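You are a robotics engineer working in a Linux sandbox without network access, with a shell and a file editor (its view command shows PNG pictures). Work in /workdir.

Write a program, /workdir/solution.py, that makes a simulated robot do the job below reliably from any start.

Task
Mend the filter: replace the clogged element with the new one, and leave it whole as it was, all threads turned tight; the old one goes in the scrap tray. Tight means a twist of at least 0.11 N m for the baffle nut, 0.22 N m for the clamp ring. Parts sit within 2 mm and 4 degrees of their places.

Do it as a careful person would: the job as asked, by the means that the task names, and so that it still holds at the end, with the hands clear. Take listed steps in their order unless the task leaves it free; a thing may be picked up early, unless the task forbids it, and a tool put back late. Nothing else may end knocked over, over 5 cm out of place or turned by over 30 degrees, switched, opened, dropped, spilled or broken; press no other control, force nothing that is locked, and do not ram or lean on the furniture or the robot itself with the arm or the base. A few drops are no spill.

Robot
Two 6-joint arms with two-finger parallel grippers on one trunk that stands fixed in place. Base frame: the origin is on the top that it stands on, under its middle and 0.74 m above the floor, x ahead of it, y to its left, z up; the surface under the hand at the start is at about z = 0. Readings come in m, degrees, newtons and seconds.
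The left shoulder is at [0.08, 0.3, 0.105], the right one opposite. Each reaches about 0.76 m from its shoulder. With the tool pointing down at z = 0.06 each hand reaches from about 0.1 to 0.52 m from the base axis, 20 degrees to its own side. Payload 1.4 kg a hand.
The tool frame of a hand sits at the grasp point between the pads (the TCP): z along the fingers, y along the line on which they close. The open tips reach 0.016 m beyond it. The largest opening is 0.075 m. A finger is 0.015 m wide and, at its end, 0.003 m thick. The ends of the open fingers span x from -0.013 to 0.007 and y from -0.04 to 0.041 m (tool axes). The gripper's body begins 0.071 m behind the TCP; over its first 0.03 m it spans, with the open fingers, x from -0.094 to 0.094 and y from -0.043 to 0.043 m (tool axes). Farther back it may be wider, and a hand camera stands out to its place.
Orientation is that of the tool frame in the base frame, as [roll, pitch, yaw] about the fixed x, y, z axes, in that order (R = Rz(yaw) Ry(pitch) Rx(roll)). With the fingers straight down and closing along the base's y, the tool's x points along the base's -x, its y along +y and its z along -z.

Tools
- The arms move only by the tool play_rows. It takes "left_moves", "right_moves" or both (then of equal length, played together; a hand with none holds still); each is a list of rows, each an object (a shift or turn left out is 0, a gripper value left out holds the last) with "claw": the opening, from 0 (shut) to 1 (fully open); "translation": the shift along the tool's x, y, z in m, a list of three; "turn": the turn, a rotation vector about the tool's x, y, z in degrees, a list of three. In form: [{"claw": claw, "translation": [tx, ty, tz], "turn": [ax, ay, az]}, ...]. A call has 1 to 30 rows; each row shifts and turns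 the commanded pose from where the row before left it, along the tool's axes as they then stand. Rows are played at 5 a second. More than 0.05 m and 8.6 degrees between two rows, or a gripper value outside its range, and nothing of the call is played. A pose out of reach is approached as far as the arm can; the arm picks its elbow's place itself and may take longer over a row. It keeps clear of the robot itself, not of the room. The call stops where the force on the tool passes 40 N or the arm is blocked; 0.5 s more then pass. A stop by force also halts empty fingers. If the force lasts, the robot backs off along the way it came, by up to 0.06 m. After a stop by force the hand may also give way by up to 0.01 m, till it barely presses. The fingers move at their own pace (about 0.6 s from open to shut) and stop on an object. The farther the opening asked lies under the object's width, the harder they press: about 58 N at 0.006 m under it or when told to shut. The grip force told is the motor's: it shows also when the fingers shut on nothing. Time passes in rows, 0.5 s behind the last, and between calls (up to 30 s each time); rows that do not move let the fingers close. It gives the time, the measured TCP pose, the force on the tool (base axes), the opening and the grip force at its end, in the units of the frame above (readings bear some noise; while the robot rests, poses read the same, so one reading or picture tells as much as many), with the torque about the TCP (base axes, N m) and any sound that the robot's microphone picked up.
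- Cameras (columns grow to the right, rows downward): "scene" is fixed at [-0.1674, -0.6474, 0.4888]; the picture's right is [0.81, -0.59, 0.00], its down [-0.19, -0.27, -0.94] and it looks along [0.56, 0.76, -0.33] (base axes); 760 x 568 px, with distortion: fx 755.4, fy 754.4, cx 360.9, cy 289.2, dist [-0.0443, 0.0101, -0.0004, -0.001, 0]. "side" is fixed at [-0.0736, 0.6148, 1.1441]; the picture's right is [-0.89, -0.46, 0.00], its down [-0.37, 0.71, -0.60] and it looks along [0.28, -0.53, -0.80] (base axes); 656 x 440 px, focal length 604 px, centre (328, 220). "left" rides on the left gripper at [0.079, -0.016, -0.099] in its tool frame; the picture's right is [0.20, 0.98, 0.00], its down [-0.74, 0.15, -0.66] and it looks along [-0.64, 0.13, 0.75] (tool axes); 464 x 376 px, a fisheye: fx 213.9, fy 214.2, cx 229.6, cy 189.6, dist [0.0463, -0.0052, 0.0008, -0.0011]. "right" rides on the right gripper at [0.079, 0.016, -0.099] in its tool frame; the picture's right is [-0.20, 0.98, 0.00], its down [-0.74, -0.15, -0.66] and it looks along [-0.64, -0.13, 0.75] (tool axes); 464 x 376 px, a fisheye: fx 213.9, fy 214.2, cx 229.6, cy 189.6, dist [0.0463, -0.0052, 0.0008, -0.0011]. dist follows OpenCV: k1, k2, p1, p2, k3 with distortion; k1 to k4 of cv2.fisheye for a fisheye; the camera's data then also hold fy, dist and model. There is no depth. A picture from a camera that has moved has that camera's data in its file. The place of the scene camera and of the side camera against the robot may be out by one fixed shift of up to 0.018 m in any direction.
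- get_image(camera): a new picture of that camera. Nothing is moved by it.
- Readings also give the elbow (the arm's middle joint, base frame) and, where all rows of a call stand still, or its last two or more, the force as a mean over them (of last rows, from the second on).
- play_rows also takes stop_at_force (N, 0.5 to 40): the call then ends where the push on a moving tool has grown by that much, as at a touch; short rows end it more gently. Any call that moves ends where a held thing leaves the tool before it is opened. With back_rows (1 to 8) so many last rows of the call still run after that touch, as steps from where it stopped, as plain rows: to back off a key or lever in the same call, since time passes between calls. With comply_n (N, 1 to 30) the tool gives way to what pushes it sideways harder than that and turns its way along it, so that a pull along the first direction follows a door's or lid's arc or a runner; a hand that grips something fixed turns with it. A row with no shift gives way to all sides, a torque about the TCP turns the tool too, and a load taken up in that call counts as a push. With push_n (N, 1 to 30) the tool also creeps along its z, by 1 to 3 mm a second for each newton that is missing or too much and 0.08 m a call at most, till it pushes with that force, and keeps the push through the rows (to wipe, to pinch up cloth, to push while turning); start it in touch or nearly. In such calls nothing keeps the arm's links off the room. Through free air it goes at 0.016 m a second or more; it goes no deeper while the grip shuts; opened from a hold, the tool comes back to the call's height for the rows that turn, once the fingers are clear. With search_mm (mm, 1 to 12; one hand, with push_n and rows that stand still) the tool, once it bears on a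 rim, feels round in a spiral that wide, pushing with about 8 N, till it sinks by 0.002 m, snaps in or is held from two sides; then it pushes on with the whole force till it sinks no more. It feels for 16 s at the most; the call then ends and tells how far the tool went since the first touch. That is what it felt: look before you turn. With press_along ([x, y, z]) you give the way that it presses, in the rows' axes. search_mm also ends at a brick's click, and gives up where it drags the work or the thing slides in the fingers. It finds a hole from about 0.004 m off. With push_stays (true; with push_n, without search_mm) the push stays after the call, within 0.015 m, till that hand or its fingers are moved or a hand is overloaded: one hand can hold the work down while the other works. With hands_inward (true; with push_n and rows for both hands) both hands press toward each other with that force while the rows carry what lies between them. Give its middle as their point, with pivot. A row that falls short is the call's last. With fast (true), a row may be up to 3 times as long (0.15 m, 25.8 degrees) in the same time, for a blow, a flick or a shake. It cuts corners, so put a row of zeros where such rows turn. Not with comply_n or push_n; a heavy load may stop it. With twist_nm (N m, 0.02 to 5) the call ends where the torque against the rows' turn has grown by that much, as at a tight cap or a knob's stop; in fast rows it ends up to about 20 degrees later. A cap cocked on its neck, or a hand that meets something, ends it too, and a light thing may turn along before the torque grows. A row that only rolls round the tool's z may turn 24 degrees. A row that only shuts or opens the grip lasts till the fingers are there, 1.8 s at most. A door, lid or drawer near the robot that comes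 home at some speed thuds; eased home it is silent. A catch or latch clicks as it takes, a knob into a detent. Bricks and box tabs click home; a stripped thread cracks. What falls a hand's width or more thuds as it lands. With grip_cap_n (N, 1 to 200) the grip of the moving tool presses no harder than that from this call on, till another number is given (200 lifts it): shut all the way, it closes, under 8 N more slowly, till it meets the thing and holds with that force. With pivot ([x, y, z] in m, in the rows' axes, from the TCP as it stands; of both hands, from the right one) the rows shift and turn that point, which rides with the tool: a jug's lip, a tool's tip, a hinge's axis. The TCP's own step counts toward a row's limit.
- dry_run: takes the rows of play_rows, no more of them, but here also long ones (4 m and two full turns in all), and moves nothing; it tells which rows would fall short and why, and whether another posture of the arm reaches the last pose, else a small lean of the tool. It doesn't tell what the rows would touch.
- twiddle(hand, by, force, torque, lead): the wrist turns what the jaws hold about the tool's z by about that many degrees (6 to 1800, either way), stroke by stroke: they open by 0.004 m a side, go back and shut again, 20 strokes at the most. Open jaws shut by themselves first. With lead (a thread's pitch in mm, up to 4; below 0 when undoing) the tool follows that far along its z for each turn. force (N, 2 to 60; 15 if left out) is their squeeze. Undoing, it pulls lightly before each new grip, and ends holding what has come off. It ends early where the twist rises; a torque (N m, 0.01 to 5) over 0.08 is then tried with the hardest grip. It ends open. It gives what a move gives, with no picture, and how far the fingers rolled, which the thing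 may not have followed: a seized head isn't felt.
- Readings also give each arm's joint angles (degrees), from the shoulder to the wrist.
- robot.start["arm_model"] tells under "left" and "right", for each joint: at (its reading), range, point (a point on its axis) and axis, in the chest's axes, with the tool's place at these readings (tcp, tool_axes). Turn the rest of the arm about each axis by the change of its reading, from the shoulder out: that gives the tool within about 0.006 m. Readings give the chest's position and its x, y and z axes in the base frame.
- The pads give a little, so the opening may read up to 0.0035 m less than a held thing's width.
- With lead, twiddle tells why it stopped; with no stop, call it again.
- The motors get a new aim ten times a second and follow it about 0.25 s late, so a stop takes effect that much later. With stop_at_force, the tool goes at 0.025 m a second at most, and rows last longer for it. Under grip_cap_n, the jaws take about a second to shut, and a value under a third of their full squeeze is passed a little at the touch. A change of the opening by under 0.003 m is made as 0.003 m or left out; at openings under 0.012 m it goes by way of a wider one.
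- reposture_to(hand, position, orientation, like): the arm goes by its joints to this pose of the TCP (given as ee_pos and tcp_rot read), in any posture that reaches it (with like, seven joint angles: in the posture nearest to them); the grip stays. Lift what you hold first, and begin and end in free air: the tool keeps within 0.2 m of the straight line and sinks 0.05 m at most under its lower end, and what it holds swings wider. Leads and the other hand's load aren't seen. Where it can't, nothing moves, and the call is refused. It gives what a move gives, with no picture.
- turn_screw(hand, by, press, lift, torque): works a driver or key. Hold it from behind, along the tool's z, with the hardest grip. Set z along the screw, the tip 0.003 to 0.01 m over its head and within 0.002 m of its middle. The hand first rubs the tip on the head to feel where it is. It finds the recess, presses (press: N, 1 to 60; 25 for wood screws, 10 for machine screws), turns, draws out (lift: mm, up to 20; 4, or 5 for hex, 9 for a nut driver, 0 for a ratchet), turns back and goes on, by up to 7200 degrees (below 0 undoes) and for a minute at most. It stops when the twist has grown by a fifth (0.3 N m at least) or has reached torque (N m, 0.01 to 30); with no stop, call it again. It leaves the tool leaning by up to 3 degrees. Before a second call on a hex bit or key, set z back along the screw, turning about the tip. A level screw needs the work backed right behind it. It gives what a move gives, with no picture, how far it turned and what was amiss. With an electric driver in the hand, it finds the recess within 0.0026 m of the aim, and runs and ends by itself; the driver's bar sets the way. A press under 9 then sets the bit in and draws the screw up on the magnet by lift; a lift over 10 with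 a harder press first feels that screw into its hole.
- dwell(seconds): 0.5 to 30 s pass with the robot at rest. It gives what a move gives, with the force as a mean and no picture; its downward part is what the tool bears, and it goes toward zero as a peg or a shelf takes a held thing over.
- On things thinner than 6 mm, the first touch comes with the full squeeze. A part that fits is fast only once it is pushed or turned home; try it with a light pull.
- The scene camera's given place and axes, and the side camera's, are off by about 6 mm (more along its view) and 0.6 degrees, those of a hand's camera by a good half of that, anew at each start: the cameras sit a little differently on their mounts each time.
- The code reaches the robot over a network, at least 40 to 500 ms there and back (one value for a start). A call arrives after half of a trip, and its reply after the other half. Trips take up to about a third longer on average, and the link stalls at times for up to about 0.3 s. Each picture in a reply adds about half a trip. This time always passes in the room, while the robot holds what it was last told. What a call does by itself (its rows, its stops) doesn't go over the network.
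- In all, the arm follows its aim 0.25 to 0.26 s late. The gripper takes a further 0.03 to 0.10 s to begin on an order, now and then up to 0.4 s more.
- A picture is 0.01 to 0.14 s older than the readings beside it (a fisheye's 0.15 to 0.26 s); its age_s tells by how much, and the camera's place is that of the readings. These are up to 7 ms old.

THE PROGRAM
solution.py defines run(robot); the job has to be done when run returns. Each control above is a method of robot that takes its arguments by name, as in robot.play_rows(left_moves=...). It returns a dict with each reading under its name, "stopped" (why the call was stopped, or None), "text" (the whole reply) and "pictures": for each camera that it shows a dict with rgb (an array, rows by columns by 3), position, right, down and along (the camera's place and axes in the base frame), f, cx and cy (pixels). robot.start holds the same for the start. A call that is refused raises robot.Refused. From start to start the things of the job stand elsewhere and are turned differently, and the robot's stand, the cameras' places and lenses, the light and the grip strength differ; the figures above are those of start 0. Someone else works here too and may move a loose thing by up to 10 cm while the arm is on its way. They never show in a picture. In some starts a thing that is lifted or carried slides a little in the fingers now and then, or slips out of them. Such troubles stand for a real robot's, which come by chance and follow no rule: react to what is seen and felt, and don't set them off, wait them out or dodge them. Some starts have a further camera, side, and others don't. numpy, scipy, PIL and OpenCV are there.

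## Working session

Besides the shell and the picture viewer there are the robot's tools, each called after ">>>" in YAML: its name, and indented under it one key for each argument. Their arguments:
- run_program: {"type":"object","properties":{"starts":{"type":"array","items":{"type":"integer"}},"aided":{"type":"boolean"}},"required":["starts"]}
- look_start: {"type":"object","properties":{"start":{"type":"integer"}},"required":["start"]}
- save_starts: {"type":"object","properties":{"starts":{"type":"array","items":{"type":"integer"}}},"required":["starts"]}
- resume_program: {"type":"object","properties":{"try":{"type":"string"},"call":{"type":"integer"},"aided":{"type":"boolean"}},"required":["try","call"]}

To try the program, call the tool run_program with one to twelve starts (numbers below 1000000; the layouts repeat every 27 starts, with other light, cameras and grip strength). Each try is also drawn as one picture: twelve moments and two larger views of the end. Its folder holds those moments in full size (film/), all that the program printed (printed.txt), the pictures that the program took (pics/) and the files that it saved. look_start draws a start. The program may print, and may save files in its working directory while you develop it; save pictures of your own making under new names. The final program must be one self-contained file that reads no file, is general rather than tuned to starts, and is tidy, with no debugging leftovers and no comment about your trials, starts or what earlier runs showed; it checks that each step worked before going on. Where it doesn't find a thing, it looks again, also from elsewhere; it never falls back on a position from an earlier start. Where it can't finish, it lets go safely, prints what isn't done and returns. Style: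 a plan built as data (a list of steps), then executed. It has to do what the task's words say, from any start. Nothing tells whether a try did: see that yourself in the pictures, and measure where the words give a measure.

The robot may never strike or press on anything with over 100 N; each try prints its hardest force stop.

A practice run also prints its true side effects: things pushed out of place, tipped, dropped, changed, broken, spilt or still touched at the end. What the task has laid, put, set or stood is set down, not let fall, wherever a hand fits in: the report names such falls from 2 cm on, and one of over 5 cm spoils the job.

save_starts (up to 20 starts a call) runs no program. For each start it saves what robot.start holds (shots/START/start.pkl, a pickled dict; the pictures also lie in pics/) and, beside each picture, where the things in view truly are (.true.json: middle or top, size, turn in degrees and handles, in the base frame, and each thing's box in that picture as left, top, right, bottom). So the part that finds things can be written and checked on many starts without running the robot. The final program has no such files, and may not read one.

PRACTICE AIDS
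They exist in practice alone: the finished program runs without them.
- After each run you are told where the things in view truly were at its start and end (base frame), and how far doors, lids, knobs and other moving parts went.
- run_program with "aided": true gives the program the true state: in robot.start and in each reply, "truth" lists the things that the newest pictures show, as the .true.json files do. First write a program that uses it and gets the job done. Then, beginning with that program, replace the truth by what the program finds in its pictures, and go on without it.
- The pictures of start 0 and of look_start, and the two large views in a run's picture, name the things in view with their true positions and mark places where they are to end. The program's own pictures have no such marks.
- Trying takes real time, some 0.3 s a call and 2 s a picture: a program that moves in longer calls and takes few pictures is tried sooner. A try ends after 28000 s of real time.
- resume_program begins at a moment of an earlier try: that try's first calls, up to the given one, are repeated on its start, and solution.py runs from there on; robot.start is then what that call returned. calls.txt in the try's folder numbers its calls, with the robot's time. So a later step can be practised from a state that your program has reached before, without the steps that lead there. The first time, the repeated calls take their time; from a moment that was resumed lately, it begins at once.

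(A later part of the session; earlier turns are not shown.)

>>> run_program:
  starts: [1,2,3,4,5,6,7,8,9,10,13,25]
  aided: true

```text
start 1: the program ran to its end; ended at 1255 s after 597 calls; force stops 0; side effects: none; picture: runs/024_start1/film.png
truly, at the start (base frame, m): new element middle [0.339, -0.025, 0.018], turned 115.0 degrees; filter bowl middle [0.26, 0.1, 0.098], turned -90.0 degrees; baffle nut middle [0.26, 0.1, 0.098], turned -90.0 degrees; clamp ring middle [0.26, 0.1, 0.057], turned -90.0 degrees; clogged element middle [0.26, 0.1, 0.072], turned -90.0 degrees; scrap top [0.27, 0.277, 0.004], turned -96.0 degrees; scrap tray middle [0.27, 0.277, 0.015], turned -96.0 degrees; filter leaflet middle [0.589, 0.1, 0.234], turned -90.0 degrees
truly, at the end (base frame, m): new element middle [0.26, 0.101, 0.072], turned 119.0 degrees; filter bowl middle [0.26, 0.101, 0.098], turned -89.0 degrees; baffle nut middle [0.26, 0.1, 0.098], turned -106.0 degrees; clamp ring middle [0.26, 0.1, 0.057], turned -6.0 degrees; clogged element middle [0.268, 0.276, 0.022], turned -50.0 degrees; scrap top [0.27, 0.277, 0.004], turned -96.0 degrees; scrap tray middle [0.27, 0.277, 0.015], turned -96.0 degrees; filter leaflet middle [0.589, 0.1, 0.234], turned -90.0 degrees
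g to tighten the clamp ring: the clamp ring isn't seen in its place.
  [554] stroke clamp ring 130 124 -> None tq 0.53
  [555] stroke clamp ring 124 118 -> None tq 0.64
  [556] stroke clamp ring 118 112 -> None tq 1.07
  [560] fit<check_height l clamp ring moved None err None tilt 0 share 0.37
Trying to tighten the clamp ring: the clamp ring isn't seen in its place.
  [573] stroke clamp ring 130 124 -> None tq 0.66
  [574] stroke clamp ring 124 118 -> None tq 0.42
  [575] stroke clamp ring 118 112 -> None tq 1.1
  [579] fit<check_height l clamp ring moved None err None tilt 0 share 0.37
Trying to tighten the clamp ring: the clamp ring isn't seen in its place.
  [591] stroke clamp ring 130 124 -> None tq 0.65
  [592] stroke clamp ring 124 118 -> None tq 0.35
  [593] stroke clamp ring 118 112 -> None tq 0.9
  [597] fit<check_height l clamp ring moved None err None tilt 0 share 0.37
Trying to tighten the clamp ring: the clamp ring isn't seen in its place.
NOT DONE tighten the clamp ring
SUMMARY

start 2: the program ran to its end; ended at 1154 s after 550 calls; force stops 0; side effects: none; picture: runs/024_start2/film.png
truly, at the start (base frame, m): new element middle [0.128, 0.024, 0.018], turned -143.0 degrees; filter bowl middle [0.26, 0.0, 0.098], turned -90.0 degrees; baffle nut middle [0.26, 0.0, 0.098], turned -90.0 degrees; clamp ring middle [0.26, 0.0, 0.057], turned -90.0 degrees; clogged element middle [0.26, 0.0, 0.072], turned -90.0 degrees; scrap top [0.241, 0.21, 0.004], turned -63.0 degrees; scrap tray middle [0.241, 0.21, 0.015], turned -63.0 degrees; filter leaflet middle [0.589, 0.0, 0.234], turned -90.0 degrees
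truly, at the end (base frame, m): new element middle [0.26, 0.0, 0.072], turned -124.0 degrees; filter bowl middle [0.26, 0.0, 0.098], turned -97.0 degrees; baffle nut middle [0.26, 0.0, 0.098], turned -70.0 degrees; clamp ring middle [0.26, 0.0, 0.057], turned -75.0 degrees; clogged element middle [0.239, 0.212, 0.022], turned -29.0 degrees; scrap top [0.241, 0.21, 0.004], turned -63.0 degrees; scrap tray middle [0.241, 0.21, 0.015], turned -63.0 degrees
owl moved [-0.3  0.2  0.2] err [-0.29  0.16  0.19] tilt 0 share 1.00
STEP 11 [443] t=938.7 cpu=16 start the clamp ring on its thread
  [463] comes_off clamp ring -125 -> False 
STEP 12 [464] t=975.1 cpu=17 tighten the clamp ring
  [530] stroke clamp ring -60 -66 -> None tq 0.08
  [531] stroke clamp ring -66 -72 -> None tq 0.06
  [532] stroke clamp ring -72 -78 -> None tq 0.05
  [533] stroke clamp ring -78 -84 -> None tq 0.02
  [534] stroke clamp ring -84 -90 -> None tq 0.04
  [535] stroke clamp ring -90 -96 -> None tq 0.05
  [536] stroke clamp ring -96 -102 -> None tq 0.06
  [537] stroke clamp ring -102 -108 -> None tq 0.04
  [538] stroke clamp ring -108 -114 -> None tq 0.06
  [539] stroke clamp ring -114 -120 -> None tq 0.21
  [543] stroke clamp ring -60 -66 -> None tq 0.44
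  [544] stroke clamp ring -66 -72 -> None tq 0.64
  [548] fit<check_height r clamp ring moved [ 0.5 -0.6  0.6] err [ 0.45 -0.56  0.56] tilt 0 share 0.61
STEP 13 [548] t=1147.2 cpu=18 take the hands clear
DONE 550
SUMMARY

start 3: the program ran to its end; ended at 1175 s after 557 calls; force stops 0; side effects: none; picture: runs/024_start3/film.png
truly, at the start (base frame, m): new element middle [0.145, -0.058, 0.018], turned -115.0 degrees; filter bowl middle [0.26, 0.0, 0.098], turned -90.0 degrees; baffle nut middle [0.26, 0.0, 0.098], turned -90.0 degrees; clamp ring middle [0.26, 0.0, 0.057], turned -90.0 degrees; clogged element middle [0.26, 0.0, 0.072], turned -90.0 degrees; scrap top [0.185, 0.177, 0.004], turned -101.0 degrees; scrap tray middle [0.185, 0.177, 0.015], turned -101.0 degrees; filter leaflet middle [0.589, 0.0, 0.234], turned -90.0 degrees
truly, at the end (base frame, m): new element middle [0.26, 0.0, 0.072], turned 140.0 degrees; filter bowl middle [0.26, 0.0, 0.098], turned -83.0 degrees; baffle nut middle [0.26, 0.0, 0.098], turned -83.0 degrees; clamp ring middle [0.26, 0.0, 0.057], turned -64.0 degrees; clogged element middle [0.184, 0.176, 0.022], turned -49.0 degrees; scrap top [0.185, 0.177, 0.004], turned -101.0 degrees; scrap tray middle [0.185, 0.177, 0.015], turned -101.0 degrees
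f clamp ring -125 -> False 
STEP 12 [471] t=993.0 cpu=17 tighten the clamp ring
  [534] stroke clamp ring -55 -61 -> None tq 0.08
  [535] stroke clamp ring -61 -67 -> None tq 0.06
  [536] stroke clamp ring -67 -73 -> None tq 0.1
  [537] stroke clamp ring -73 -79 -> None tq 0.05
  [538] stroke clamp ring -79 -85 -> None tq 0.06
  [539] stroke clamp ring -85 -91 -> None tq 0.04
  [540] stroke clamp ring -91 -97 -> None tq 0.05
  [541] stroke clamp ring -97 -103 -> None tq 0.08
  [542] stroke clamp ring -103 -109 -> None tq 0.03
  [543] stroke clamp ring -109 -115 -> None tq 0.06
  [544] stroke clamp ring -115 -121 -> None tq 0.05
  [548] stroke clamp ring -55 -61 -> None tq 0.07
  [549] stroke clamp ring -61 -67 -> None tq 0.21
  [550] stroke clamp ring -67 -73 -> None tq 0.56
  [551] stroke clamp ring -73 -79 -> None tq 0.64
  [555] fit<check_height r clamp ring moved [ 0.3 -0.6 -0.3] err [ 0.33 -0.56 -0.31] tilt 0 share 0.82
STEP 13 [555] t=1167.8 cpu=18 take the hands clear
DONE 557
SUMMARY

start 4: the program ran to its end; ended at 1185 s after 569 calls; force stops 0; side effects: none; picture: runs/024_start4/film.png
truly, at the start (base frame, m): new element middle [0.375, 0.122, 0.018], turned 174.0 degrees; filter bowl middle [0.26, 0.05, 0.098], turned -90.0 degrees; baffle nut middle [0.26, 0.05, 0.098], turned -90.0 degrees; clamp ring middle [0.26, 0.05, 0.057], turned -90.0 degrees; clogged element middle [0.26, 0.05, 0.072], turned -90.0 degrees; scrap top [0.311, 0.309, 0.004], turned -101.0 degrees; scrap tray middle [0.311, 0.309, 0.015], turned -101.0 degrees; filter leaflet middle [0.589, 0.05, 0.234], turned -90.0 degrees
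truly, at the end (base frame, m): new element middle [0.26, 0.05, 0.072], turned 122.0 degrees; filter bowl middle [0.26, 0.05, 0.098], turned -94.0 degrees; baffle nut middle [0.26, 0.05, 0.098], turned -179.0 degrees; clamp ring middle [0.26, 0.05, 0.057], turned 18.0 degrees; clogged element middle [0.303, 0.308, 0.022], turned -26.0 degrees; scrap top [0.311, 0.308, 0.004], turned -101.0 degrees; scrap tray middle [0.311, 0.308, 0.015], turned -101.0 degrees; filter leaflet middle [0.589, 0.05, 0.234], turned -90.0 degrees
474] fit<check_height l bowl moved [-0.1  0.3  0.1] err [-0.06  0.31  0.15] tilt 0 share 1.00
STEP 11 [474] t=992.9 cpu=20 start the clamp ring on its thread
  [494] comes_off clamp ring 45 -> False 
STEP 12 [495] t=1030.4 cpu=20 tighten the clamp ring
  [552] stroke clamp ring 125 119 -> None tq 0.07
  [553] stroke clamp ring 119 113 -> None tq 0.07
  [554] stroke clamp ring 113 107 -> None tq 0.05
  [555] stroke clamp ring 107 101 -> None tq 0.06
  [556] stroke clamp ring 101 95 -> None tq 0.05
  [557] stroke clamp ring 95 89 -> None tq 0.05
  [558] stroke clamp ring 89 83 -> None tq 0.02
  [559] stroke clamp ring 83 77 -> None tq 0.04
  [560] stroke clamp ring 77 71 -> None tq 0.03
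  [561] stroke clamp ring 71 65 -> None tq 0.16
  [562] stroke clamp ring 65 59 -> None tq 0.5
  [563] stroke clamp ring 59 53 -> None tq 0.8
  [567] fit<check_height l clamp ring moved [-0.1  0.4 -1.1] err [-0.15  0.35 -1.1 ] tilt 0 share 0.74
STEP 13 [567] t=1178.8 cpu=22 take the hands clear
DONE 569
SUMMARY

start 5: the program ran to its end; ended at 1267 s after 604 calls; force stops 0; side effects: none; picture: runs/024_start5/film.png
truly, at the start (base frame, m): new element middle [0.302, -0.174, 0.018], turned -22.0 degrees; filter bowl middle [0.26, -0.05, 0.098], turned -90.0 degrees; baffle nut middle [0.26, -0.05, 0.098], turned -90.0 degrees; clamp ring middle [0.26, -0.05, 0.057], turned -90.0 degrees; clogged element middle [0.26, -0.05, 0.072], turned -90.0 degrees; scrap top [0.245, 0.244, 0.004], turned -74.0 degrees; scrap tray middle [0.245, 0.244, 0.015], turned -74.0 degrees; filter leaflet middle [0.589, -0.05, 0.234], turned -90.0 degrees
truly, at the end (base frame, m): new element middle [0.259, -0.05, 0.072], turned 2.0 degrees; filter bowl middle [0.12, -0.056, 0.047], turned -57.0 degrees; baffle nut middle [0.26, -0.05, 0.098], turned -53.0 degrees; clamp ring middle [0.121, -0.055, 0.01], turned -32.0 degrees; clogged element middle [0.243, 0.246, 0.022], turned -46.0 degrees; scrap top [0.245, 0.244, 0.004], turned -74.0 degrees; scrap tray middle [0.245, 0.244, 0.015], turned -74.0 degrees
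  ] tilt 0 share 0.51
  [585] fit<confirm r bowl moved None err None tilt 0 share 0.25
  DROPPED bowl (array([-139.86,    8.67,   47.  ]), (0, -57.0)) (array([ 0.12, -0.04,  0.01]), 0, -32.0)
  [589] approach bowl [119.4 -40.3  47. ] goal[259. -49.  98.] -> (right [119.4 -40.3  49. ]) lean 14 q [ 78. -10. 112.  60.  90.   5.]
  [591] fit<confirm r bowl moved [-0.7  1.4 -0. ] err [-0.73  1.43 -0.  ] tilt 0 share 0.50
  [594] fit<confirm r bowl moved None err None tilt 0 share 0.24
  DROPPED bowl (array([-139.86,    8.67,   47.  ]), (0, -57.0)) (array([ 0.12, -0.04,  0.01]), 0, -32.0)
  [598] approach bowl [119.4 -40.3  47. ] goal[259. -49.  98.] -> (right [119.4 -40.3  49. ]) lean 14 q [ 78. -10. 113.  60.  90.   5.]
  [600] fit<confirm r bowl moved [-0.8  1.7 -0. ] err [-0.76  1.7  -0.  ] tilt 0 share 0.60
  [603] fit<confirm r bowl moved None err None tilt 0 share 0.26
Trying to put the bowl and the ring back: the bowl isn't where it was seen.
NOT DONE put the bowl and the ring back
SUMMARY

start 6: the program ran to its end; ended at 1009 s after 529 calls; force stops 0; side effects: none; picture: runs/024_start6/film.png
truly, at the start (base frame, m): new element middle [0.329, -0.084, 0.018], turned 112.0 degrees; filter bowl middle [0.21, -0.05, 0.098], turned -90.0 degrees; baffle nut middle [0.21, -0.05, 0.098], turned -90.0 degrees; clamp ring middle [0.21, -0.05, 0.057], turned -90.0 degrees; clogged element middle [0.21, -0.05, 0.072], turned -90.0 degrees; scrap top [0.198, 0.204, 0.004], turned -108.0 degrees; filter leaflet middle [0.547, -0.048, 0.234], turned -89.0 degrees; scrap tray middle [0.198, 0.204, 0.015], turned -108.0 degrees
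truly, at the end (base frame, m): new element middle [0.209, -0.05, 0.072], turned 76.0 degrees; filter bowl middle [0.097, -0.06, 0.047], turned -70.0 degrees; baffle nut middle [0.21, -0.05, 0.098], turned -81.0 degrees; clamp ring middle [0.096, -0.061, 0.01], turned -47.0 degrees; clogged element middle [0.195, 0.203, 0.022], turned -27.0 degrees; scrap top [0.198, 0.204, 0.004], turned -108.0 degrees; scrap tray middle [0.198, 0.204, 0.015], turned -108.0 degrees; filter leaflet middle [0.547, -0.048, 0.234], turned -89.0 degrees
[ 79. -10. 113.  63.  90.  -3.]
  [519] fit<confirm r bowl moved None err None tilt 0 share 0.41
  [519] fit<spot r bowl moved None err None tilt 0 share 0.00
  DROPPED bowl (array([-113.,  -10.,   47.]), (0, -70.0)) (array([ 0.09, -0.08,  0.01]), 0, -47.0)
  [522] approach bowl [ 88.4 -81.7  47. ] goal[201. -72.  98.] -> (right [ 88.4 -81.7  49. ]) lean 14 q [ 79. -10. 113.  63.  90.  -3.]
  [524] fit<confirm r bowl moved None err None tilt 0 share 0.44
  [524] fit<spot r bowl moved None err None tilt 0 share 0.00
  DROPPED bowl (array([-113.,  -10.,   47.]), (0, -70.0)) (array([ 0.09, -0.08,  0.01]), 0, -47.0)
  [527] approach bowl [ 88.4 -81.7  47. ] goal[201. -72.  98.] -> (right [ 88.4 -81.7  49. ]) lean 14 q [ 79. -10. 113.  63.  90.  -3.]
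  [529] fit<confirm r bowl moved None err None tilt 0 share 0.40
  [529] fit<spot r bowl moved None err None tilt 0 share 0.00
Trying to put the bowl and the ring back: the bowl isn't where it was seen.
NOT DONE put the bowl and the ring back
SUMMARY

start 7: the program ran to its end; ended at 1299 s after 565 calls; force stops 0; side effects: none; picture: runs/024_start7/film.png
truly, at the start (base frame, m): new element middle [0.393, 0.047, 0.018], turned -101.0 degrees; filter bowl middle [0.26, 0.1, 0.098], turned -90.0 degrees; baffle nut middle [0.26, 0.1, 0.098], turned -90.0 degrees; clamp ring middle [0.26, 0.1, 0.057], turned -90.0 degrees; clogged element middle [0.26, 0.1, 0.072], turned -90.0 degrees; scrap top [0.265, 0.334, 0.004], turned -76.0 degrees; scrap tray middle [0.265, 0.334, 0.015], turned -76.0 degrees; filter leaflet middle [0.582, 0.102, 0.234], turned -89.0 degrees
truly, at the end (base frame, m): new element middle [0.26, 0.101, 0.072], turned -149.0 degrees; filter bowl middle [0.26, 0.101, 0.098], turned -90.0 degrees; baffle nut middle [0.26, 0.1, 0.098], turned -115.0 degrees; clamp ring middle [0.26, 0.1, 0.057], turned -79.0 degrees; clogged element middle [0.261, 0.335, 0.022], turned -35.0 degrees; scrap top [0.265, 0.334, 0.004], turned -76.0 degrees; scrap tray middle [0.265, 0.334, 0.015], turned -76.0 degrees; filter leaflet middle [0.582, 0.102, 0.234], turned -89.0 degrees
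 [530] stroke clamp ring 118 112 -> None tq 0.69
  [531] stroke clamp ring 112 106 -> None tq 0.92
  [535] fit<check_height l clamp ring moved None err None tilt 0 share 0.36
Trying to tighten the clamp ring: the clamp ring isn't seen in its place.
  [548] stroke clamp ring 130 124 -> None tq 0.77
  [549] stroke clamp ring 124 118 -> None tq 0.54
  [550] stroke clamp ring 118 112 -> None tq 0.41
  [551] stroke clamp ring 112 106 -> None tq 0.67
  [552] stroke clamp ring 106 100 -> None tq 0.67
  [553] stroke clamp ring 100 94 -> None tq 0.49
  [554] stroke clamp ring 94 88 -> None tq 0.64
  [555] stroke clamp ring 88 82 -> None tq 0.72
  [556] stroke clamp ring 82 76 -> None tq 0.73
  [557] stroke clamp ring 76 70 -> None tq 0.36
  [558] stroke clamp ring 70 64 -> None tq 0.62
  [559] stroke clamp ring 64 58 -> None tq 0.96
  [563] fit<check_height l clamp ring moved [ 0.4  0.5 -0.9] err [ 0.43  0.49 -0.93] tilt 0 share 0.71
STEP 13 [563] t=1292.3 cpu=21 take the hands clear
DONE 565
SUMMARY

start 8: the program ran to its end; ended at 1113 s after 548 calls; force stops 0; side effects: none; picture: runs/024_start8/film.png
truly, at the start (base frame, m): new element middle [0.283, -0.056, 0.018], turned -105.0 degrees; filter bowl middle [0.21, -0.05, 0.098], turned -90.0 degrees; baffle nut middle [0.21, -0.05, 0.098], turned -90.0 degrees; clamp ring middle [0.21, -0.05, 0.057], turned -90.0 degrees; clogged element middle [0.21, -0.05, 0.072], turned -90.0 degrees; scrap top [0.17, 0.135, 0.004], turned -81.0 degrees; filter leaflet middle [0.544, -0.043, 0.234], turned -90.0 degrees; scrap tray middle [0.17, 0.135, 0.015], turned -81.0 degrees
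truly, at the end (base frame, m): new element middle [0.21, -0.05, 0.072], turned -64.0 degrees; filter bowl middle [0.21, -0.05, 0.098], turned -87.0 degrees; baffle nut middle [0.21, -0.05, 0.098], turned -49.0 degrees; clamp ring middle [0.21, -0.05, 0.057], turned -65.0 degrees; clogged element middle [0.168, 0.138, 0.022], turned -50.0 degrees; scrap top [0.17, 0.135, 0.004], turned -81.0 degrees; scrap tray middle [0.17, 0.135, 0.015], turned -81.0 degrees; filter leaflet middle [0.544, -0.043, 0.234], turned -90.0 degrees
 cpu=18 tighten the clamp ring
  [513] stroke clamp ring -45 -51 -> None tq 0.06
  [514] stroke clamp ring -51 -57 -> None tq 0.06
  [515] stroke clamp ring -57 -63 -> None tq 0.07
  [516] stroke clamp ring -63 -69 -> None tq 0.05
  [517] stroke clamp ring -69 -75 -> None tq 0.05
  [518] stroke clamp ring -75 -81 -> None tq 0.08
  [519] stroke clamp ring -81 -87 -> None tq 0.03
  [520] stroke clamp ring -87 -93 -> None tq 0.03
  [521] stroke clamp ring -93 -99 -> None tq 0.17
  [522] stroke clamp ring -99 -105 -> None tq 0.58
  [523] stroke clamp ring -105 -111 -> None tq 0.57
  [524] stroke clamp ring -111 -117 -> None tq 0.63
  [528] fit<check_height r clamp ring moved None err None tilt 0 share 0.37
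Trying to tighten the clamp ring: the clamp ring isn't seen in its place.
  [542] stroke clamp ring -45 -51 -> None tq 0.85
  [546] fit<check_height r clamp ring moved [ 0.8 -0.1  0.1] err [ 0.76 -0.13  0.05] tilt 0 share 0.77
STEP 13 [546] t=1105.7 cpu=20 take the hands clear
DONE 548
SUMMARY

start 9: the program ran to its end; ended at 719 s after 350 calls; force stops 0; side effects: none; picture: runs/024_start9/film.png
truly, at the start (base frame, m): new element middle [0.272, 0.036, 0.018], turned -165.0 degrees; filter bowl middle [0.16, 0.1, 0.098], turned -90.0 degrees; baffle nut middle [0.16, 0.1, 0.098], turned -90.0 degrees; clamp ring middle [0.16, 0.1, 0.057], turned -90.0 degrees; clogged element middle [0.16, 0.1, 0.072], turned -90.0 degrees; scrap top [0.264, 0.36, 0.004], turned -108.0 degrees; scrap tray middle [0.264, 0.36, 0.015], turned -108.0 degrees; filter leaflet middle [0.485, 0.1, 0.234], turned -90.0 degrees
truly, at the end (base frame, m): new element middle [0.16, 0.101, 0.072], turned -146.0 degrees; filter bowl middle [0.28, 0.186, 0.047], turned -37.0 degrees; baffle nut middle [0.074, -0.023, 0.008], turned -95.0 degrees; clamp ring middle [0.279, 0.186, 0.01], turned 33.0 degrees; clogged element middle [0.26, 0.352, 0.022], turned -10.0 degrees; scrap top [0.264, 0.36, 0.004], turned -108.0 degrees; scrap tray middle [0.264, 0.36, 0.015], turned -108.0 degrees; filter leaflet middle [0.485, 0.1, 0.234], turned -90.0 degrees
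^^^^^^
  File "solution.py", line 963, in go
    if path is None or not arm.may_follow(path):
                           ~~~~~~~~~~~~~~^^^^^^
  File "solution.py", line 703, in may_follow
    self.relax()
    ~~~~~~~~~~^^
  File "solution.py", line 650, in relax
    self.read(self.robot.reposture_to(
              ~~~~~~~~~~~~~~~~~~~~~~~^
        hand=self.side, position=aim.p.tolist(), like=np.insert(self.command, 2, 0).tolist(),
        ^^^^^^^^^^^^^^^^^^^^^^^^^^^^^^^^^^^^^^^^^^^^^^^^^^^^^^^^^^^^^^^^^^^^^^^^^^^^^^^^^^^^^
        orientation=Rotation.from_matrix(aim.R).as_euler("xyz", degrees=True).tolist()))
        ^^^^^^^^^^^^^^^^^^^^^^^^^^^^^^^^^^^^^^^^^^^^^^^^^^^^^^^^^^^^^^^^^^^^^^^^^^^^^^^
  File "solution.py", line 1503, in g
    r = f(**kw)
           ~~~~~~~~~~~~^^
Refused: it found no way there; nothing moved
SUMMARY

start 10: the program ran to its end; ended at 985 s after 473 calls; force stops 0; side effects: none; picture: runs/024_start10/film.png
truly, at the start (base frame, m): new element middle [0.306, -0.029, 0.018], turned 174.0 degrees; filter bowl middle [0.21, 0.0, 0.098], turned -90.0 degrees; baffle nut middle [0.21, 0.0, 0.098], turned -90.0 degrees; clamp ring middle [0.21, 0.0, 0.057], turned -90.0 degrees; clogged element middle [0.21, 0.0, 0.072], turned -90.0 degrees; scrap top [0.316, 0.154, 0.004], turned -70.0 degrees; scrap tray middle [0.316, 0.154, 0.015], turned -70.0 degrees; filter leaflet middle [0.539, 0.0, 0.234], turned -90.0 degrees
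truly, at the end (base frame, m): new element middle [0.21, 0.0, 0.072], turned -94.0 degrees; filter bowl middle [0.298, -0.217, 0.047], turned -133.0 degrees; baffle nut middle [0.21, 0.0, 0.098], turned -100.0 degrees; clamp ring middle [0.299, -0.217, 0.01], turned -111.0 degrees; clogged element middle [0.313, 0.157, 0.022], turned -55.0 degrees; scrap top [0.316, 0.154, 0.004], turned -70.0 degrees; scrap tray middle [0.316, 0.154, 0.015], turned -70.0 degrees; filter leaflet middle [0.539, 0.0, 0.234], turned -90.0 degrees
5  0.3 -2.3] err [ 0.5   0.3  -2.85] tilt 0 share 0.81
Trying to tighten the baffle nut: the baffle nut sits -2.3 mm off its height.
  [432] stroke baffle nut 100 92 -> None tq 0.54
  [433] stroke baffle nut 92 84 -> None tq 0.68
  [437] fit<check_height r baffle nut moved [-0.1  0.3 -2.6] err [-0.09  0.33 -3.11] tilt 0 share 0.77
Trying to tighten the baffle nut: the baffle nut sits -2.6 mm off its height.
  [450] stroke baffle nut 100 92 -> None tq 0.16
  [451] stroke baffle nut 92 84 -> None tq 0.55
  [455] fit<check_height r baffle nut moved [-0.1  0.2 -2.8] err [-0.12  0.19 -3.29] tilt 0 share 0.72
Trying to tighten the baffle nut: the baffle nut sits -2.8 mm off its height.
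  [468] stroke baffle nut 100 92 -> None tq 0.19
  [469] stroke baffle nut 92 84 -> None tq 0.62
  [473] fit<check_height r baffle nut moved [-0.2  0.2 -2.8] err [-0.18  0.18 -3.27] tilt 0 share 0.74
Trying to tighten the baffle nut: the baffle nut sits -2.8 mm off its height.
NOT DONE tighten the baffle nut
SUMMARY

start 13: the program ran to its end; ended at 680 s after 378 calls; force stops 0; side effects: none; picture: runs/024_start13/film.png
truly, at the start (base frame, m): new element middle [0.052, -0.063, 0.018], turned -100.0 degrees; filter bowl middle [0.16, 0.0, 0.098], turned -90.0 degrees; baffle nut middle [0.16, 0.0, 0.098], turned -90.0 degrees; clamp ring middle [0.16, 0.0, 0.057], turned -90.0 degrees; clogged element middle [0.16, 0.0, 0.072], turned -90.0 degrees; scrap top [0.26, 0.214, 0.004], turned -94.0 degrees; scrap tray middle [0.26, 0.214, 0.015], turned -94.0 degrees; filter leaflet middle [0.489, 0.0, 0.234], turned -90.0 degrees
truly, at the end (base frame, m): new element middle [0.052, -0.063, 0.018], turned -100.0 degrees; filter bowl middle [0.244, -0.155, 0.047], turned -126.0 degrees; baffle nut middle [0.296, -0.293, 0.008], turned 110.0 degrees; clamp ring middle [0.244, -0.156, 0.01], turned -87.0 degrees; clogged element middle [0.16, 0.0, 0.072], turned -90.0 degrees; scrap top [0.26, 0.214, 0.004], turned -94.0 degrees; scrap tray middle [0.26, 0.214, 0.015], turned -94.0 degrees; filter leaflet middle [0.489, 0.0, 0.234], turned -90.0 degrees
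5 -312.     8. ] goal[ 301. -319.    8.] -> (right [ 299.5 -312.    19. ]) lean -0 q [ -1.   5. 118.  59.  90.  22.]
  [365] fit<confirm r baffle nut moved [-1.7 -4.6 -0. ] err [-1.72 -4.64 -0.  ] tilt 0 share 0.45 nofix
  [368] fit<confirm r baffle nut moved None err None tilt 0 share 0.31 nofix
  [368] fit<spot r baffle nut moved None err None tilt 0 share 0.31 nofix
  DROPPED baffle nut (array([ 151.15, -285.48,    8.  ]), (0, 110.0)) (array([ 0.24, -0.18,  0.01]), 0, -87.0)
  [372] approach baffle nut [ 299.5 -312.     8. ] goal[ 301. -319.    8.] -> (right [ 299.5 -312.    19. ]) lean -0 q [ -1.   5. 117.  59.  90.  22.]
  [374] fit<confirm r baffle nut moved [-1.4 -4.5 -0. ] err [-1.38 -4.52 -0.  ] tilt 0 share 0.47 nofix
  [377] fit<confirm r baffle nut moved None err None tilt 0 share 0.32 nofix
  [377] fit<spot r baffle nut moved None err None tilt 0 share 0.32 nofix
Trying to set the baffle nut aside: the baffle nut isn't where it was seen.
NOT DONE set the baffle nut aside
SUMMARY

start 25: the program ran to its end; ended at 368 s after 238 calls; force stops 0; side effects: none; picture: runs/024_start25/film.png
truly, at the start (base frame, m): new element middle [0.053, 0.103, 0.018], turned -130.0 degrees; filter bowl middle [0.26, 0.0, 0.098], turned -90.0 degrees; baffle nut middle [0.26, 0.0, 0.098], turned -90.0 degrees; clamp ring middle [0.26, 0.0, 0.057], turned -90.0 degrees; clogged element middle [0.26, 0.0, 0.072], turned -90.0 degrees; scrap top [0.347, 0.215, 0.004], turned -51.0 degrees; scrap tray middle [0.347, 0.215, 0.015], turned -51.0 degrees; filter leaflet middle [0.578, -0.001, 0.234], turned -90.0 degrees
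truly, at the end (base frame, m): new element middle [0.053, 0.103, 0.018], turned -130.0 degrees; filter bowl middle [0.126, -0.06, 0.047], turned -70.0 degrees; baffle nut middle [0.26, 0.0, 0.098], turned -90.0 degrees; clamp ring middle [0.126, -0.06, 0.01], turned -30.0 degrees; clogged element middle [0.26, 0.0, 0.072], turned -90.0 degrees; scrap top [0.347, 0.215, 0.004], turned -51.0 degrees; scrap tray middle [0.347, 0.215, 0.015], turned -51.0 degrees; filter leaflet middle [0.578, -0.001, 0.234], turned -90.0 degrees
74.  -9. 113.  60.  86.  -3.]
  [228] fit<confirm r bowl moved None err None tilt 0 share 0.37
  [228] fit<spot r bowl moved None err None tilt 0 share 0.00
  DROPPED bowl (array([-134.,  -60.,   47.]), (0, -70.0)) (array([ 0.1 , -0.05,  0.01]), 0, -30.0)
  [231] approach bowl [104.8 -53.7  47. ] goal[102. -56.  47.] -> (right [104.8 -53.7  49. ]) lean 14 q [ 74.  -9. 113.  60.  86.  -3.]
  [233] fit<confirm r bowl moved None err None tilt 0 share 0.36
  [233] fit<spot r bowl moved None err None tilt 0 share 0.00
  DROPPED bowl (array([-134.,  -60.,   47.]), (0, -70.0)) (array([ 0.1 , -0.05,  0.01]), 0, -30.0)
  [236] approach bowl [104.8 -53.7  47. ] goal[102. -56.  47.] -> (right [104.8 -53.7  49. ]) lean 14 q [ 74.  -9. 113.  60.  86.  -3.]
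  [238] fit<confirm r bowl moved None err None tilt 0 share 0.34
  [238] fit<spot r bowl moved None err None tilt 0 share 0.00
Trying to set the bowl and the ring aside: the bowl isn't where it was seen.
NOT DONE set the bowl and the ring aside
SUMMARY
```

```bash
cd /workdir; for n in 1 2 3 4 5 6 7 8 9 10 13 25; do echo "== $n"; grep -E '!!|Trying|lift|refit |feel' runs/024_start$n/printed.txt | grep -v "Trying to tighten\|isn't where" | sed 's/ -> None//; s/ -> \.//; s/baffle //; s/ element//; s/right/r/; s/left /l /' | cut -c1-125 | head -24; done | head -150
```

```text
== 1
  [149] lift l bowl hold [2.3 0.  1.5] lean 14.3 true [4.  0.1 0.9] tilt 1 z 163.7
  [153] fit<refit l bowl moved [-0.3  0.   1.2] err [-0.86 -0.23  1.91] tilt 1 share 0.76
  [153] refit l hold [ 2.1 -0.3  0.4] lean 13.1 true [2.5 0.6 2.2] tilt 1
  [231] lift l nut hold [-0.1  0.  13.9] lean 0.1 true [ 2.1 -0.8  9.3] tilt 1 z 112.5
  [236] fit<refit l nut moved [-0.   0.7  0.8] err [-0.66  5.18 -4.99] tilt 1 share 0.93 nofix
  [236] refit l hold [-0.3  0.6 13. ] lean 0.5 true [ 1.5 -4.3  8. ] tilt 1
  [256] lift l clogged hold [3.2 0.  9.4] lean 15.0 true [ 3.6 -0.1  9.1] tilt 0 z 127.8
  [260] fit<refit l clogged moved [ 2.4  0.2 -1.8] err [ 2.12  1.12 -1.1 ] tilt 1 share 1.00
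  [260] refit l hold [ 1.4  0.3 11.7] lean 14.9 true [ 3.1 -0.9 10.1] tilt 1
  [280] lift l new hold [ 5.   0.  10.9] lean 15.3 true [ 5.8  0.6 11.8] tilt 1 z 29.1
  [285] fit<refit l new moved [ 1.3 -1.  -1.9] err [ 0.27 -1.02 -0.44] tilt 0 share 1.00
  [285] refit l hold [ 4.   0.1 13.2] lean 14.3 true [ 4.7  0.7 12.6] tilt 0
  [290] feel l 0.113 0 at [  0.1  -0.8 112.1]
  [292] feel l 0.072 0 at [ 0.4 -0.4 70.9]
  [321] lift l nut hold [-1.   0.  10.7] lean -0.2 true [-1.9 -5.7 11.6] tilt 0 z 20.9
  [326] fit<refit l nut moved [ 0.2  1.3 -4.6] err [ 0.41  2.18 -3.32] tilt 1 share 0.88
  [326] refit l hold [-2.2  0.7 15.3] lean 0.7 true [-0.2 -0.4 12. ] tilt 1
  [330] feel l 0.1035 90 at [  0.4  -0.8 104.4]
  [428] lift l bowl hold [1.5 0.  2.1] lean 14.0 true [3.3 1.2 1.5] tilt 0 z 63.8
  [432] fit<refit l bowl moved [0.  0.9 0.6] err [ 1.64  0.13 -0.56] tilt 0 share 0.79
  [432] refit l hold [2.  0.7 1.3] lean 14.8 true [ 2.9 -0.5  0.5] tilt 0
  [438] feel l 0.146 0 at [ -1.7   0.1 143.5]
  [440] feel l 0.098 0 at [-0.2  0.2 97.3]
== 2
  [155] lift r bowl hold [-0.4  0.   0.6] lean 14.0 true [-1.3  0.1  0.7] tilt 0 z 166.9
  [159] fit<refit r bowl moved [ 2.3  0.3 -0.5] err [ 1.97 -0.66  0.34] tilt 1 share 0.65
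  [159] refit r hold [-2.3 -0.8  1.6] lean 14.7 true [-0.9  0.7  1.7] tilt 1
  [244] lift r nut hold [-0.9  0.  10.6] lean 0.2 true [-1.5 -1.2 10.8] tilt 1 z 121.1
  [249] fit<refit r nut moved [ 3.  -0.9 -3.7] err [ 3.52 -4.22 -4.56] tilt 0 share 0.94 nofix
  [249] refit r hold [-3.9 -0.9 14.4] lean -0.7 true [-0.4  3.3  9.8] tilt 0
  [269] lift l clogged hold [2.5 0.  8.7] lean 15.0 true [ 1.9 -1.7  8.5] tilt 0 z 125.7
  [273] fit<refit l clogged moved [ 2.6  0.3 -1.6] err [0.33 2.16 1.04] tilt 1 share 1.00
  [273] refit l hold [ 0.4  0.3 10.8] lean 14.2 true [ 1.  -1.9 11.7] tilt 1
  [290] lift l new hold [1.9 0.  7.5] lean 15.0 true [2.8 2.9 7.2] tilt 1 z 28.9
  [294] fit<refit l new moved [-0.5  1.2  1.7] err [ 1.15 -1.25 -2.02] tilt 1 share 1.00
  [294] refit l hold [2.7 0.1 5.6] lean 14.7 true [ 3.7 -0.2  3.2] tilt 1
  [299] feel l 0.113 0 at [ -0.    0.4 111.4]
  [301] feel l 0.072 0 at [-0.1 -0.4 69.6]
  [318] lift r nut hold [ 0.1  0.  11.2] lean 0.0 true [-1.7  3.7 11. ] tilt 0 z 22.9
  [323] fit<refit r nut moved [-2.2  2.3 -3.7] err [-0.81  0.68 -2.66] tilt 0 share 0.94
  [323] refit r hold [-3.1 -0.5 14.9] lean 2.4 true [-2.  -0.4 12.2] tilt 0
  [328] feel r 0.1035 90 at [ -0.5   1.  101.5]
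  [427] lift r bowl hold [1.3 0.  2.9] lean 14.4 true [1.5 1.7 2.8] tilt 0 z 60.0
  [431] fit<refit r bowl moved [ 1.2  0.7 -0.2] err [ 2.17  0.93 -1.  ] tilt 0 share 0.49
  [431] refit r hold [ 0.1 -0.6  3.4] lean 15.2 true [1.8 0.6 1.9] tilt 0
  [437] feel r 0.146 0 at [ -0.1  -1.3 142.1]
  [439] feel r 0.098 0 at [-0.   0.7 97.6]
== 3
  [154] lift r bowl hold [-0.1  0.   1.1] lean 13.8 true [-1.3 -0.6  1.5] tilt 0 z 167.1
  [158] fit<refit r bowl moved [ 0.8  0.4 -0.3] err [ 1.06 -1.45  0.1 ] tilt 1 share 0.74
  [158] refit r hold [-0.9 -0.1  1.6] lean 13.9 true [-0.7  1.7  1.6] tilt 1
  [244] lift r nut hold [ 0.6  0.  10.1] lean 0.1 true [ 0.7 -0.1 10.2] tilt 1 z 119.0
  [249] fit<refit r nut moved [ 1.5 -0.4 -2.5] err [ 2.43 -2.99 -3.34] tilt 0 share 0.93 nofix
  [249] refit r hold [-0.8 -0.4 12.6] lean 0.8 true [1.6 2.6 9.3] tilt 0
  [272] lift l clogged hold [ 3.  0. 10.] lean 15.0 true [ 2.7  0.6 10.2] tilt 0 z 125.1
  [276] fit<refit l clogged moved [ 1.7  0.  -1.6] err [-2.    2.48  0.57] tilt 1 share 0.87
  [276] refit l hold [ 1.8  0.4 12. ] lean 14.7 true [-0.4 -1.6 13.2] tilt 1
  [295] lift r new hold [1.5 0.  9.3] lean 14.8 true [ 1.8 -1.8 10. ] tilt 0 z 32.7
  [300] fit<refit r new moved [-0.3 -0.   0. ] err [ 0.14 -1.32 -1.02] tilt 1 share 0.97
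  [300] refit r hold [ 1.7 -0.2  9.3] lean 13.8 true [2.2 0.9 8.1] tilt 1
  [305] feel r 0.113 -90 at [  0.3  -0.  108.8]
  [307] feel r 0.072 -90 at [-0.3 -0.6 71.1]
  [323] lift r nut hold [-0.7  0.   9.9] lean -0.4 true [-0.9  2.  10.9] tilt 0 z 21.0
  [328] fit<refit r nut moved [-1.9  1.5 -2.7] err [-1.17  1.21 -1.92] tilt 0 share 0.95
  [328] refit r hold [-3.2 -0.2 12.6] lean 1.7 true [-1.5  0.1 10.7] tilt 0
  [333] feel r 0.1035 90 at [  0.    0.2 104.3]
  [435] lift r bowl hold [1.4 0.  2.8] lean 14.3 true [1.2 1.9 2.7] tilt 0 z 59.9
  [439] fit<refit r bowl moved [0.7 0.2 0.1] err [ 0.46 -0.2  -0.2 ] tilt 1 share 0.63
  [439] refit r hold [ 0.8 -0.4  2.8] lean 15.1 true [0.9 0.1 2.6] tilt 1
  [444] feel r 0.146 0 at [ -0.2  -0.1 141.2]
  [446] feel r 0.098 0 at [-0.2  0.2 97.9]
== 4
  [151] lift l bowl hold [1.2 0.  1.8] lean 13.9 true [2.2 0.6 1.9] tilt 1 z 164.4
  [155] fit<refit l bowl moved [ 0.3 -0.4  0.2] err [-0.63 -1.99  1.42] tilt 1 share 0.67
  [155] refit l hold [0.7 0.2 1.7] lean 13.7 true [2.8 1.2 2.7] tilt 1
  [240] lift l nut hold [-2.8  0.  13.1] lean -0.3 true [ 0.2 -0.5  8.9] tilt 1 z 114.9
  [244] fit<refit l nut moved [0.  0.6 0.4] err [ 2.11  1.09 -3.22] tilt 1 share 0.92
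  [244] refit l hold [-2.5  0.5 12.7] lean -0.2 true [-1.2 -1.6  9.5] tilt 1
  [262] lift l clogged hold [ 3.   0.  10.5] lean 15.3 true [ 3.5 -0.8 11. ] tilt 0 z 127.6
  [266] fit<refit l clogged moved [ 1.9  0.3 -2. ] err [ 0.66  3.98 -2.08] tilt 1 share 1.00 nofix
  [266] refit l hold [ 1.7  0.3 12.8] lean 14.5 true [ 1.8 -3.7 10.6] tilt 1
  [288] lift l clogged hold [-0.7  0.   9.3] lean 14.7 true [-0.1 -3.4  8.5] tilt 1 z 39.3
  [292] fit<refit l clogged moved [0.8 0.4 0.1] err [ 1.7   4.65 -0.05] tilt 0 share 1.00 nofix
  [292] refit l hold [-1.5  0.4  9.5] lean 14.5 true [ 0.1 -4.3  9. ] tilt 0
  [312] lift l new hold [2.4 0.  9.9] lean 14.9 true [ 3.2 -0.2  9.6] tilt 0 z 31.9
  [316] fit<refit l new moved [ 1.3 -1.3 -2.3] err [ 0.09 -1.02 -1.29] tilt 1 share 1.00
  [316] refit l hold [ 1.2  0.2 12.6] lean 12.9 true [ 1.7  0.8 11.1] tilt 1
  [321] feel l 0.113 0 at [  2.7  -2.8 111.1]
  [323] feel l 0.072 0 at [ 1.1 -2.2 71.6]
  [338] lift l nut hold [-0.8  0.  11.1] lean -0.1 true [-2.6 -1.4 11.4] tilt 0 z 25.3
  [342] fit<refit l nut moved [ 0.4  1.2 -2.2] err [ 1.01  1.65 -2.19] tilt 1 share 0.96
  [342] refit l hold [-1.9  0.8 13.3] lean -0.6 true [-0.1  0.  11.1] tilt 1
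  [347] feel l 0.1035 90 at [ -0.1  -0.7 105. ]
  [458] lift l bowl hold [7.6 0.  4.5] lean 15.1 true [8.8 3.5 3.7] tilt 1 z 61.5
  [462] fit<refit l bowl moved [-2.   2.4  2.8] err [-1.    1.28  1.41] tilt 1 share 0.71
  [462] refit l hold [ 9.9 -0.1  1. ] lean 14.6 true [ 8.7 -0.1  2.8] tilt 1
== 5
  [152] lift r bowl hold [0.5 0.  2.3] lean 14.1 true [1.3 0.3 3.1] tilt 0 z 166.0
  [156] fit<refit r bowl moved None err None tilt 1 share 0.34
  [156] refit r hold [0.5 0.  2.3] lean 14.1 true [ 0.3 -2.7  5.5] tilt 1
  [241] lift r nut hold [ 0.3  0.  10.3] lean 0.0 true [-0.2  0.2 10.4] tilt 0 z 116.1
  [246] fit<refit r nut moved [ 2.  -1.5 -2. ] err [ 3.44 -6.07 -5.05] tilt 1 share 0.91 nofix
  [246] refit r hold [-2.1 -0.8 12.3] lean -1.1 true [2.9 4.  7.1] tilt 1
  [266] lift l clogged hold [1.8 0.  8.4] lean 14.9 true [1.7 0.5 8.6] tilt 0 z 127.2
  [270] fit<refit l clogged moved [ 1.9 -0.1 -1.8] err [0.1  4.47 1.38] tilt 1 share 0.97
  [270] refit l hold [ 0.5  0.5 10.6] lean 13.5 true [-0.6 -3.7 12.3] tilt 1
  [291] lift r new hold [1.7 0.  9.4] lean 15.0 true [1.9 1.3 9.4] tilt 0 z 31.0
  [295] fit<refit r new moved [ 1.3  0.6 -1.6] err [ 1.63  0.45 -0.85] tilt 0 share 0.99
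  [295] refit r hold [ 0.9 -0.5 11.3] lean 13.4 true [ 2.1  0.4 10.1] tilt 0
  [300] feel r 0.113 0 at [ -0.8   0.5 111.1]
  [302] feel r 0.072 0 at [ 0.6  1.4 70.9]
  [331] lift r nut hold [-0.2  0.  10.9] lean -0.2 true [-1.7  5.3 11.1] tilt 0 z 20.2
  [336] fit<refit r nut moved [-2.1  3.  -5.6] err [-0.91  0.97 -3.01] tilt 1 share 0.92
  [336] refit r hold [-3.8 -0.8 16.5] lean 1.6 true [-2.5 -0.7 13.5] tilt 1
  [341] feel r 0.1035 90 at [ -0.4   0.8 101. ]
== 6
  [143] lift r bowl hold [-0.2  0.   0.8] lean 13.8 true [-0.6  0.7  1.2] tilt 0 z 165.3
  [147] fit<refit r bowl moved None err None tilt 1 share 0.39
  [147] refit r hold [-0.2  0.   0.8] lean 13.8 true [-0.4 -1.3  3.1] tilt 1
  [227] lift r nut hold [-0.7  0.  10.6] lean -0.1 true [-0.5  0.4 10.7] tilt 1 z 120.1
  [232] fit<refit r nut moved [ 2.4 -0.1 -1.9] err [ 3.13 -1.73 -3.29] tilt 0 share 0.91
  [232] refit r hold [-3.1 -0.4 12.5] lean 0.7 true [-0.2  1.7  9.2] tilt 0
  [255] lift l clogged hold [ 3.2  0.  11.7] lean 15.2 true [ 2.8  0.6 12.3] tilt 0 z 125.4
  [259] fit<refit l clogged moved [ 1.8  0.2 -1.5] err [-0.04  3.64  1.29] tilt 1 share 1.00
  [259] refit l hold [ 1.9  0.3 13.6] lean 14.5 true [ 2.  -3.3 14.9] tilt 1
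  [280] lift r new hold [1.8 0.  8.9] lean 14.9 true [ 1.1  0.7 10.3] tilt 1 z 28.2
  [284] fit<refit r new moved [ 1.7  2.1 -2.6] err [ 1.62  0.56 -1.12] tilt 1 share 0.97
  [284] refit r hold [-0.1 -0.3 12.1] lean 13.8 true [ 0.9  0.7 10.6] tilt 1
  [288] feel r 0.113 0 at [ -0.1   0.5 109.9]
  [290] feel r 0.072 0 at [ 1.6  1.1 70.9]
  [306] lift r nut hold [-0.1  0.  10.4] lean 0.1 true [-1.9  2.4 10.8] tilt 0 z 23.4
  [311] fit<refit r nut moved [-2.6  2.  -3.2] err [-0.75  1.11 -2.89] tilt 1 share 0.94
  [311] refit r hold [-3.3 -0.4 13.7] lean 1.9 true [-2.1  0.2 10.8] tilt 1
  [316] feel r 0.1035 90 at [  0.5   1.2 104.1]
== 7
  [139] lift l bowl hold [0.4 0.  1.8] lean 14.0 true [0.7 0.4 2.4] tilt 1 z 163.7
  [143] fit<refit l bowl moved [-0.1 -0.1  0.7] err [-2.88 -0.42  2.47] tilt 2 share 0.63
  [143] refit l hold [ 0.2 -0.1  1.1] lean 13.4 true [0.4 2.8 3.6] tilt 2
  [221] lift l nut hold [ 0.1  0.  10.9] lean -0.1 true [-0.  -1.2  8.9] tilt 1 z 113.0
  [225] fit<refit l nut moved [ 1.8  1.4 -1.1] err [-0.72  1.34 -0.14] tilt 1 share 0.85
  [225] refit l hold [-2.1  0.6 12. ] lean 0.0 true [-2.3 -0.9 11.9] tilt 1
  [245] lift l clogged hold [2.  0.  9.9] lean 15.0 true [2.5 1.2 9.4] tilt 0 z 123.7
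  [249] fit<refit l clogged moved [ 1.1  0.6 -0.8] err [ 2.73  2.19 -0.81] tilt 1 share 1.00
  [249] refit l hold [ 1.1  0.3 11. ] lean 15.3 true [ 3.9 -1.3  9.5] tilt 1
  [267] lift l new hold [4.2 0.  9.7] lean 24.9 true [5.2 0.6 9.4] tilt 1 z 26.1
  [271] fit<refit l new moved [0.1 0.2 0.1] err [ 0.93 -1.39 -0.1 ] tilt 0 share 0.95
  [271] refit l hold [4.2 0.3 9.6] lean 25.0 true [5.6 0.6 8.9] tilt 0
  [276] feel l 0.113 0 at [ -0.4   0.6 112.5]
  [278] feel l 0.072 0 at [ 0.5 -0.9 72.1]
```

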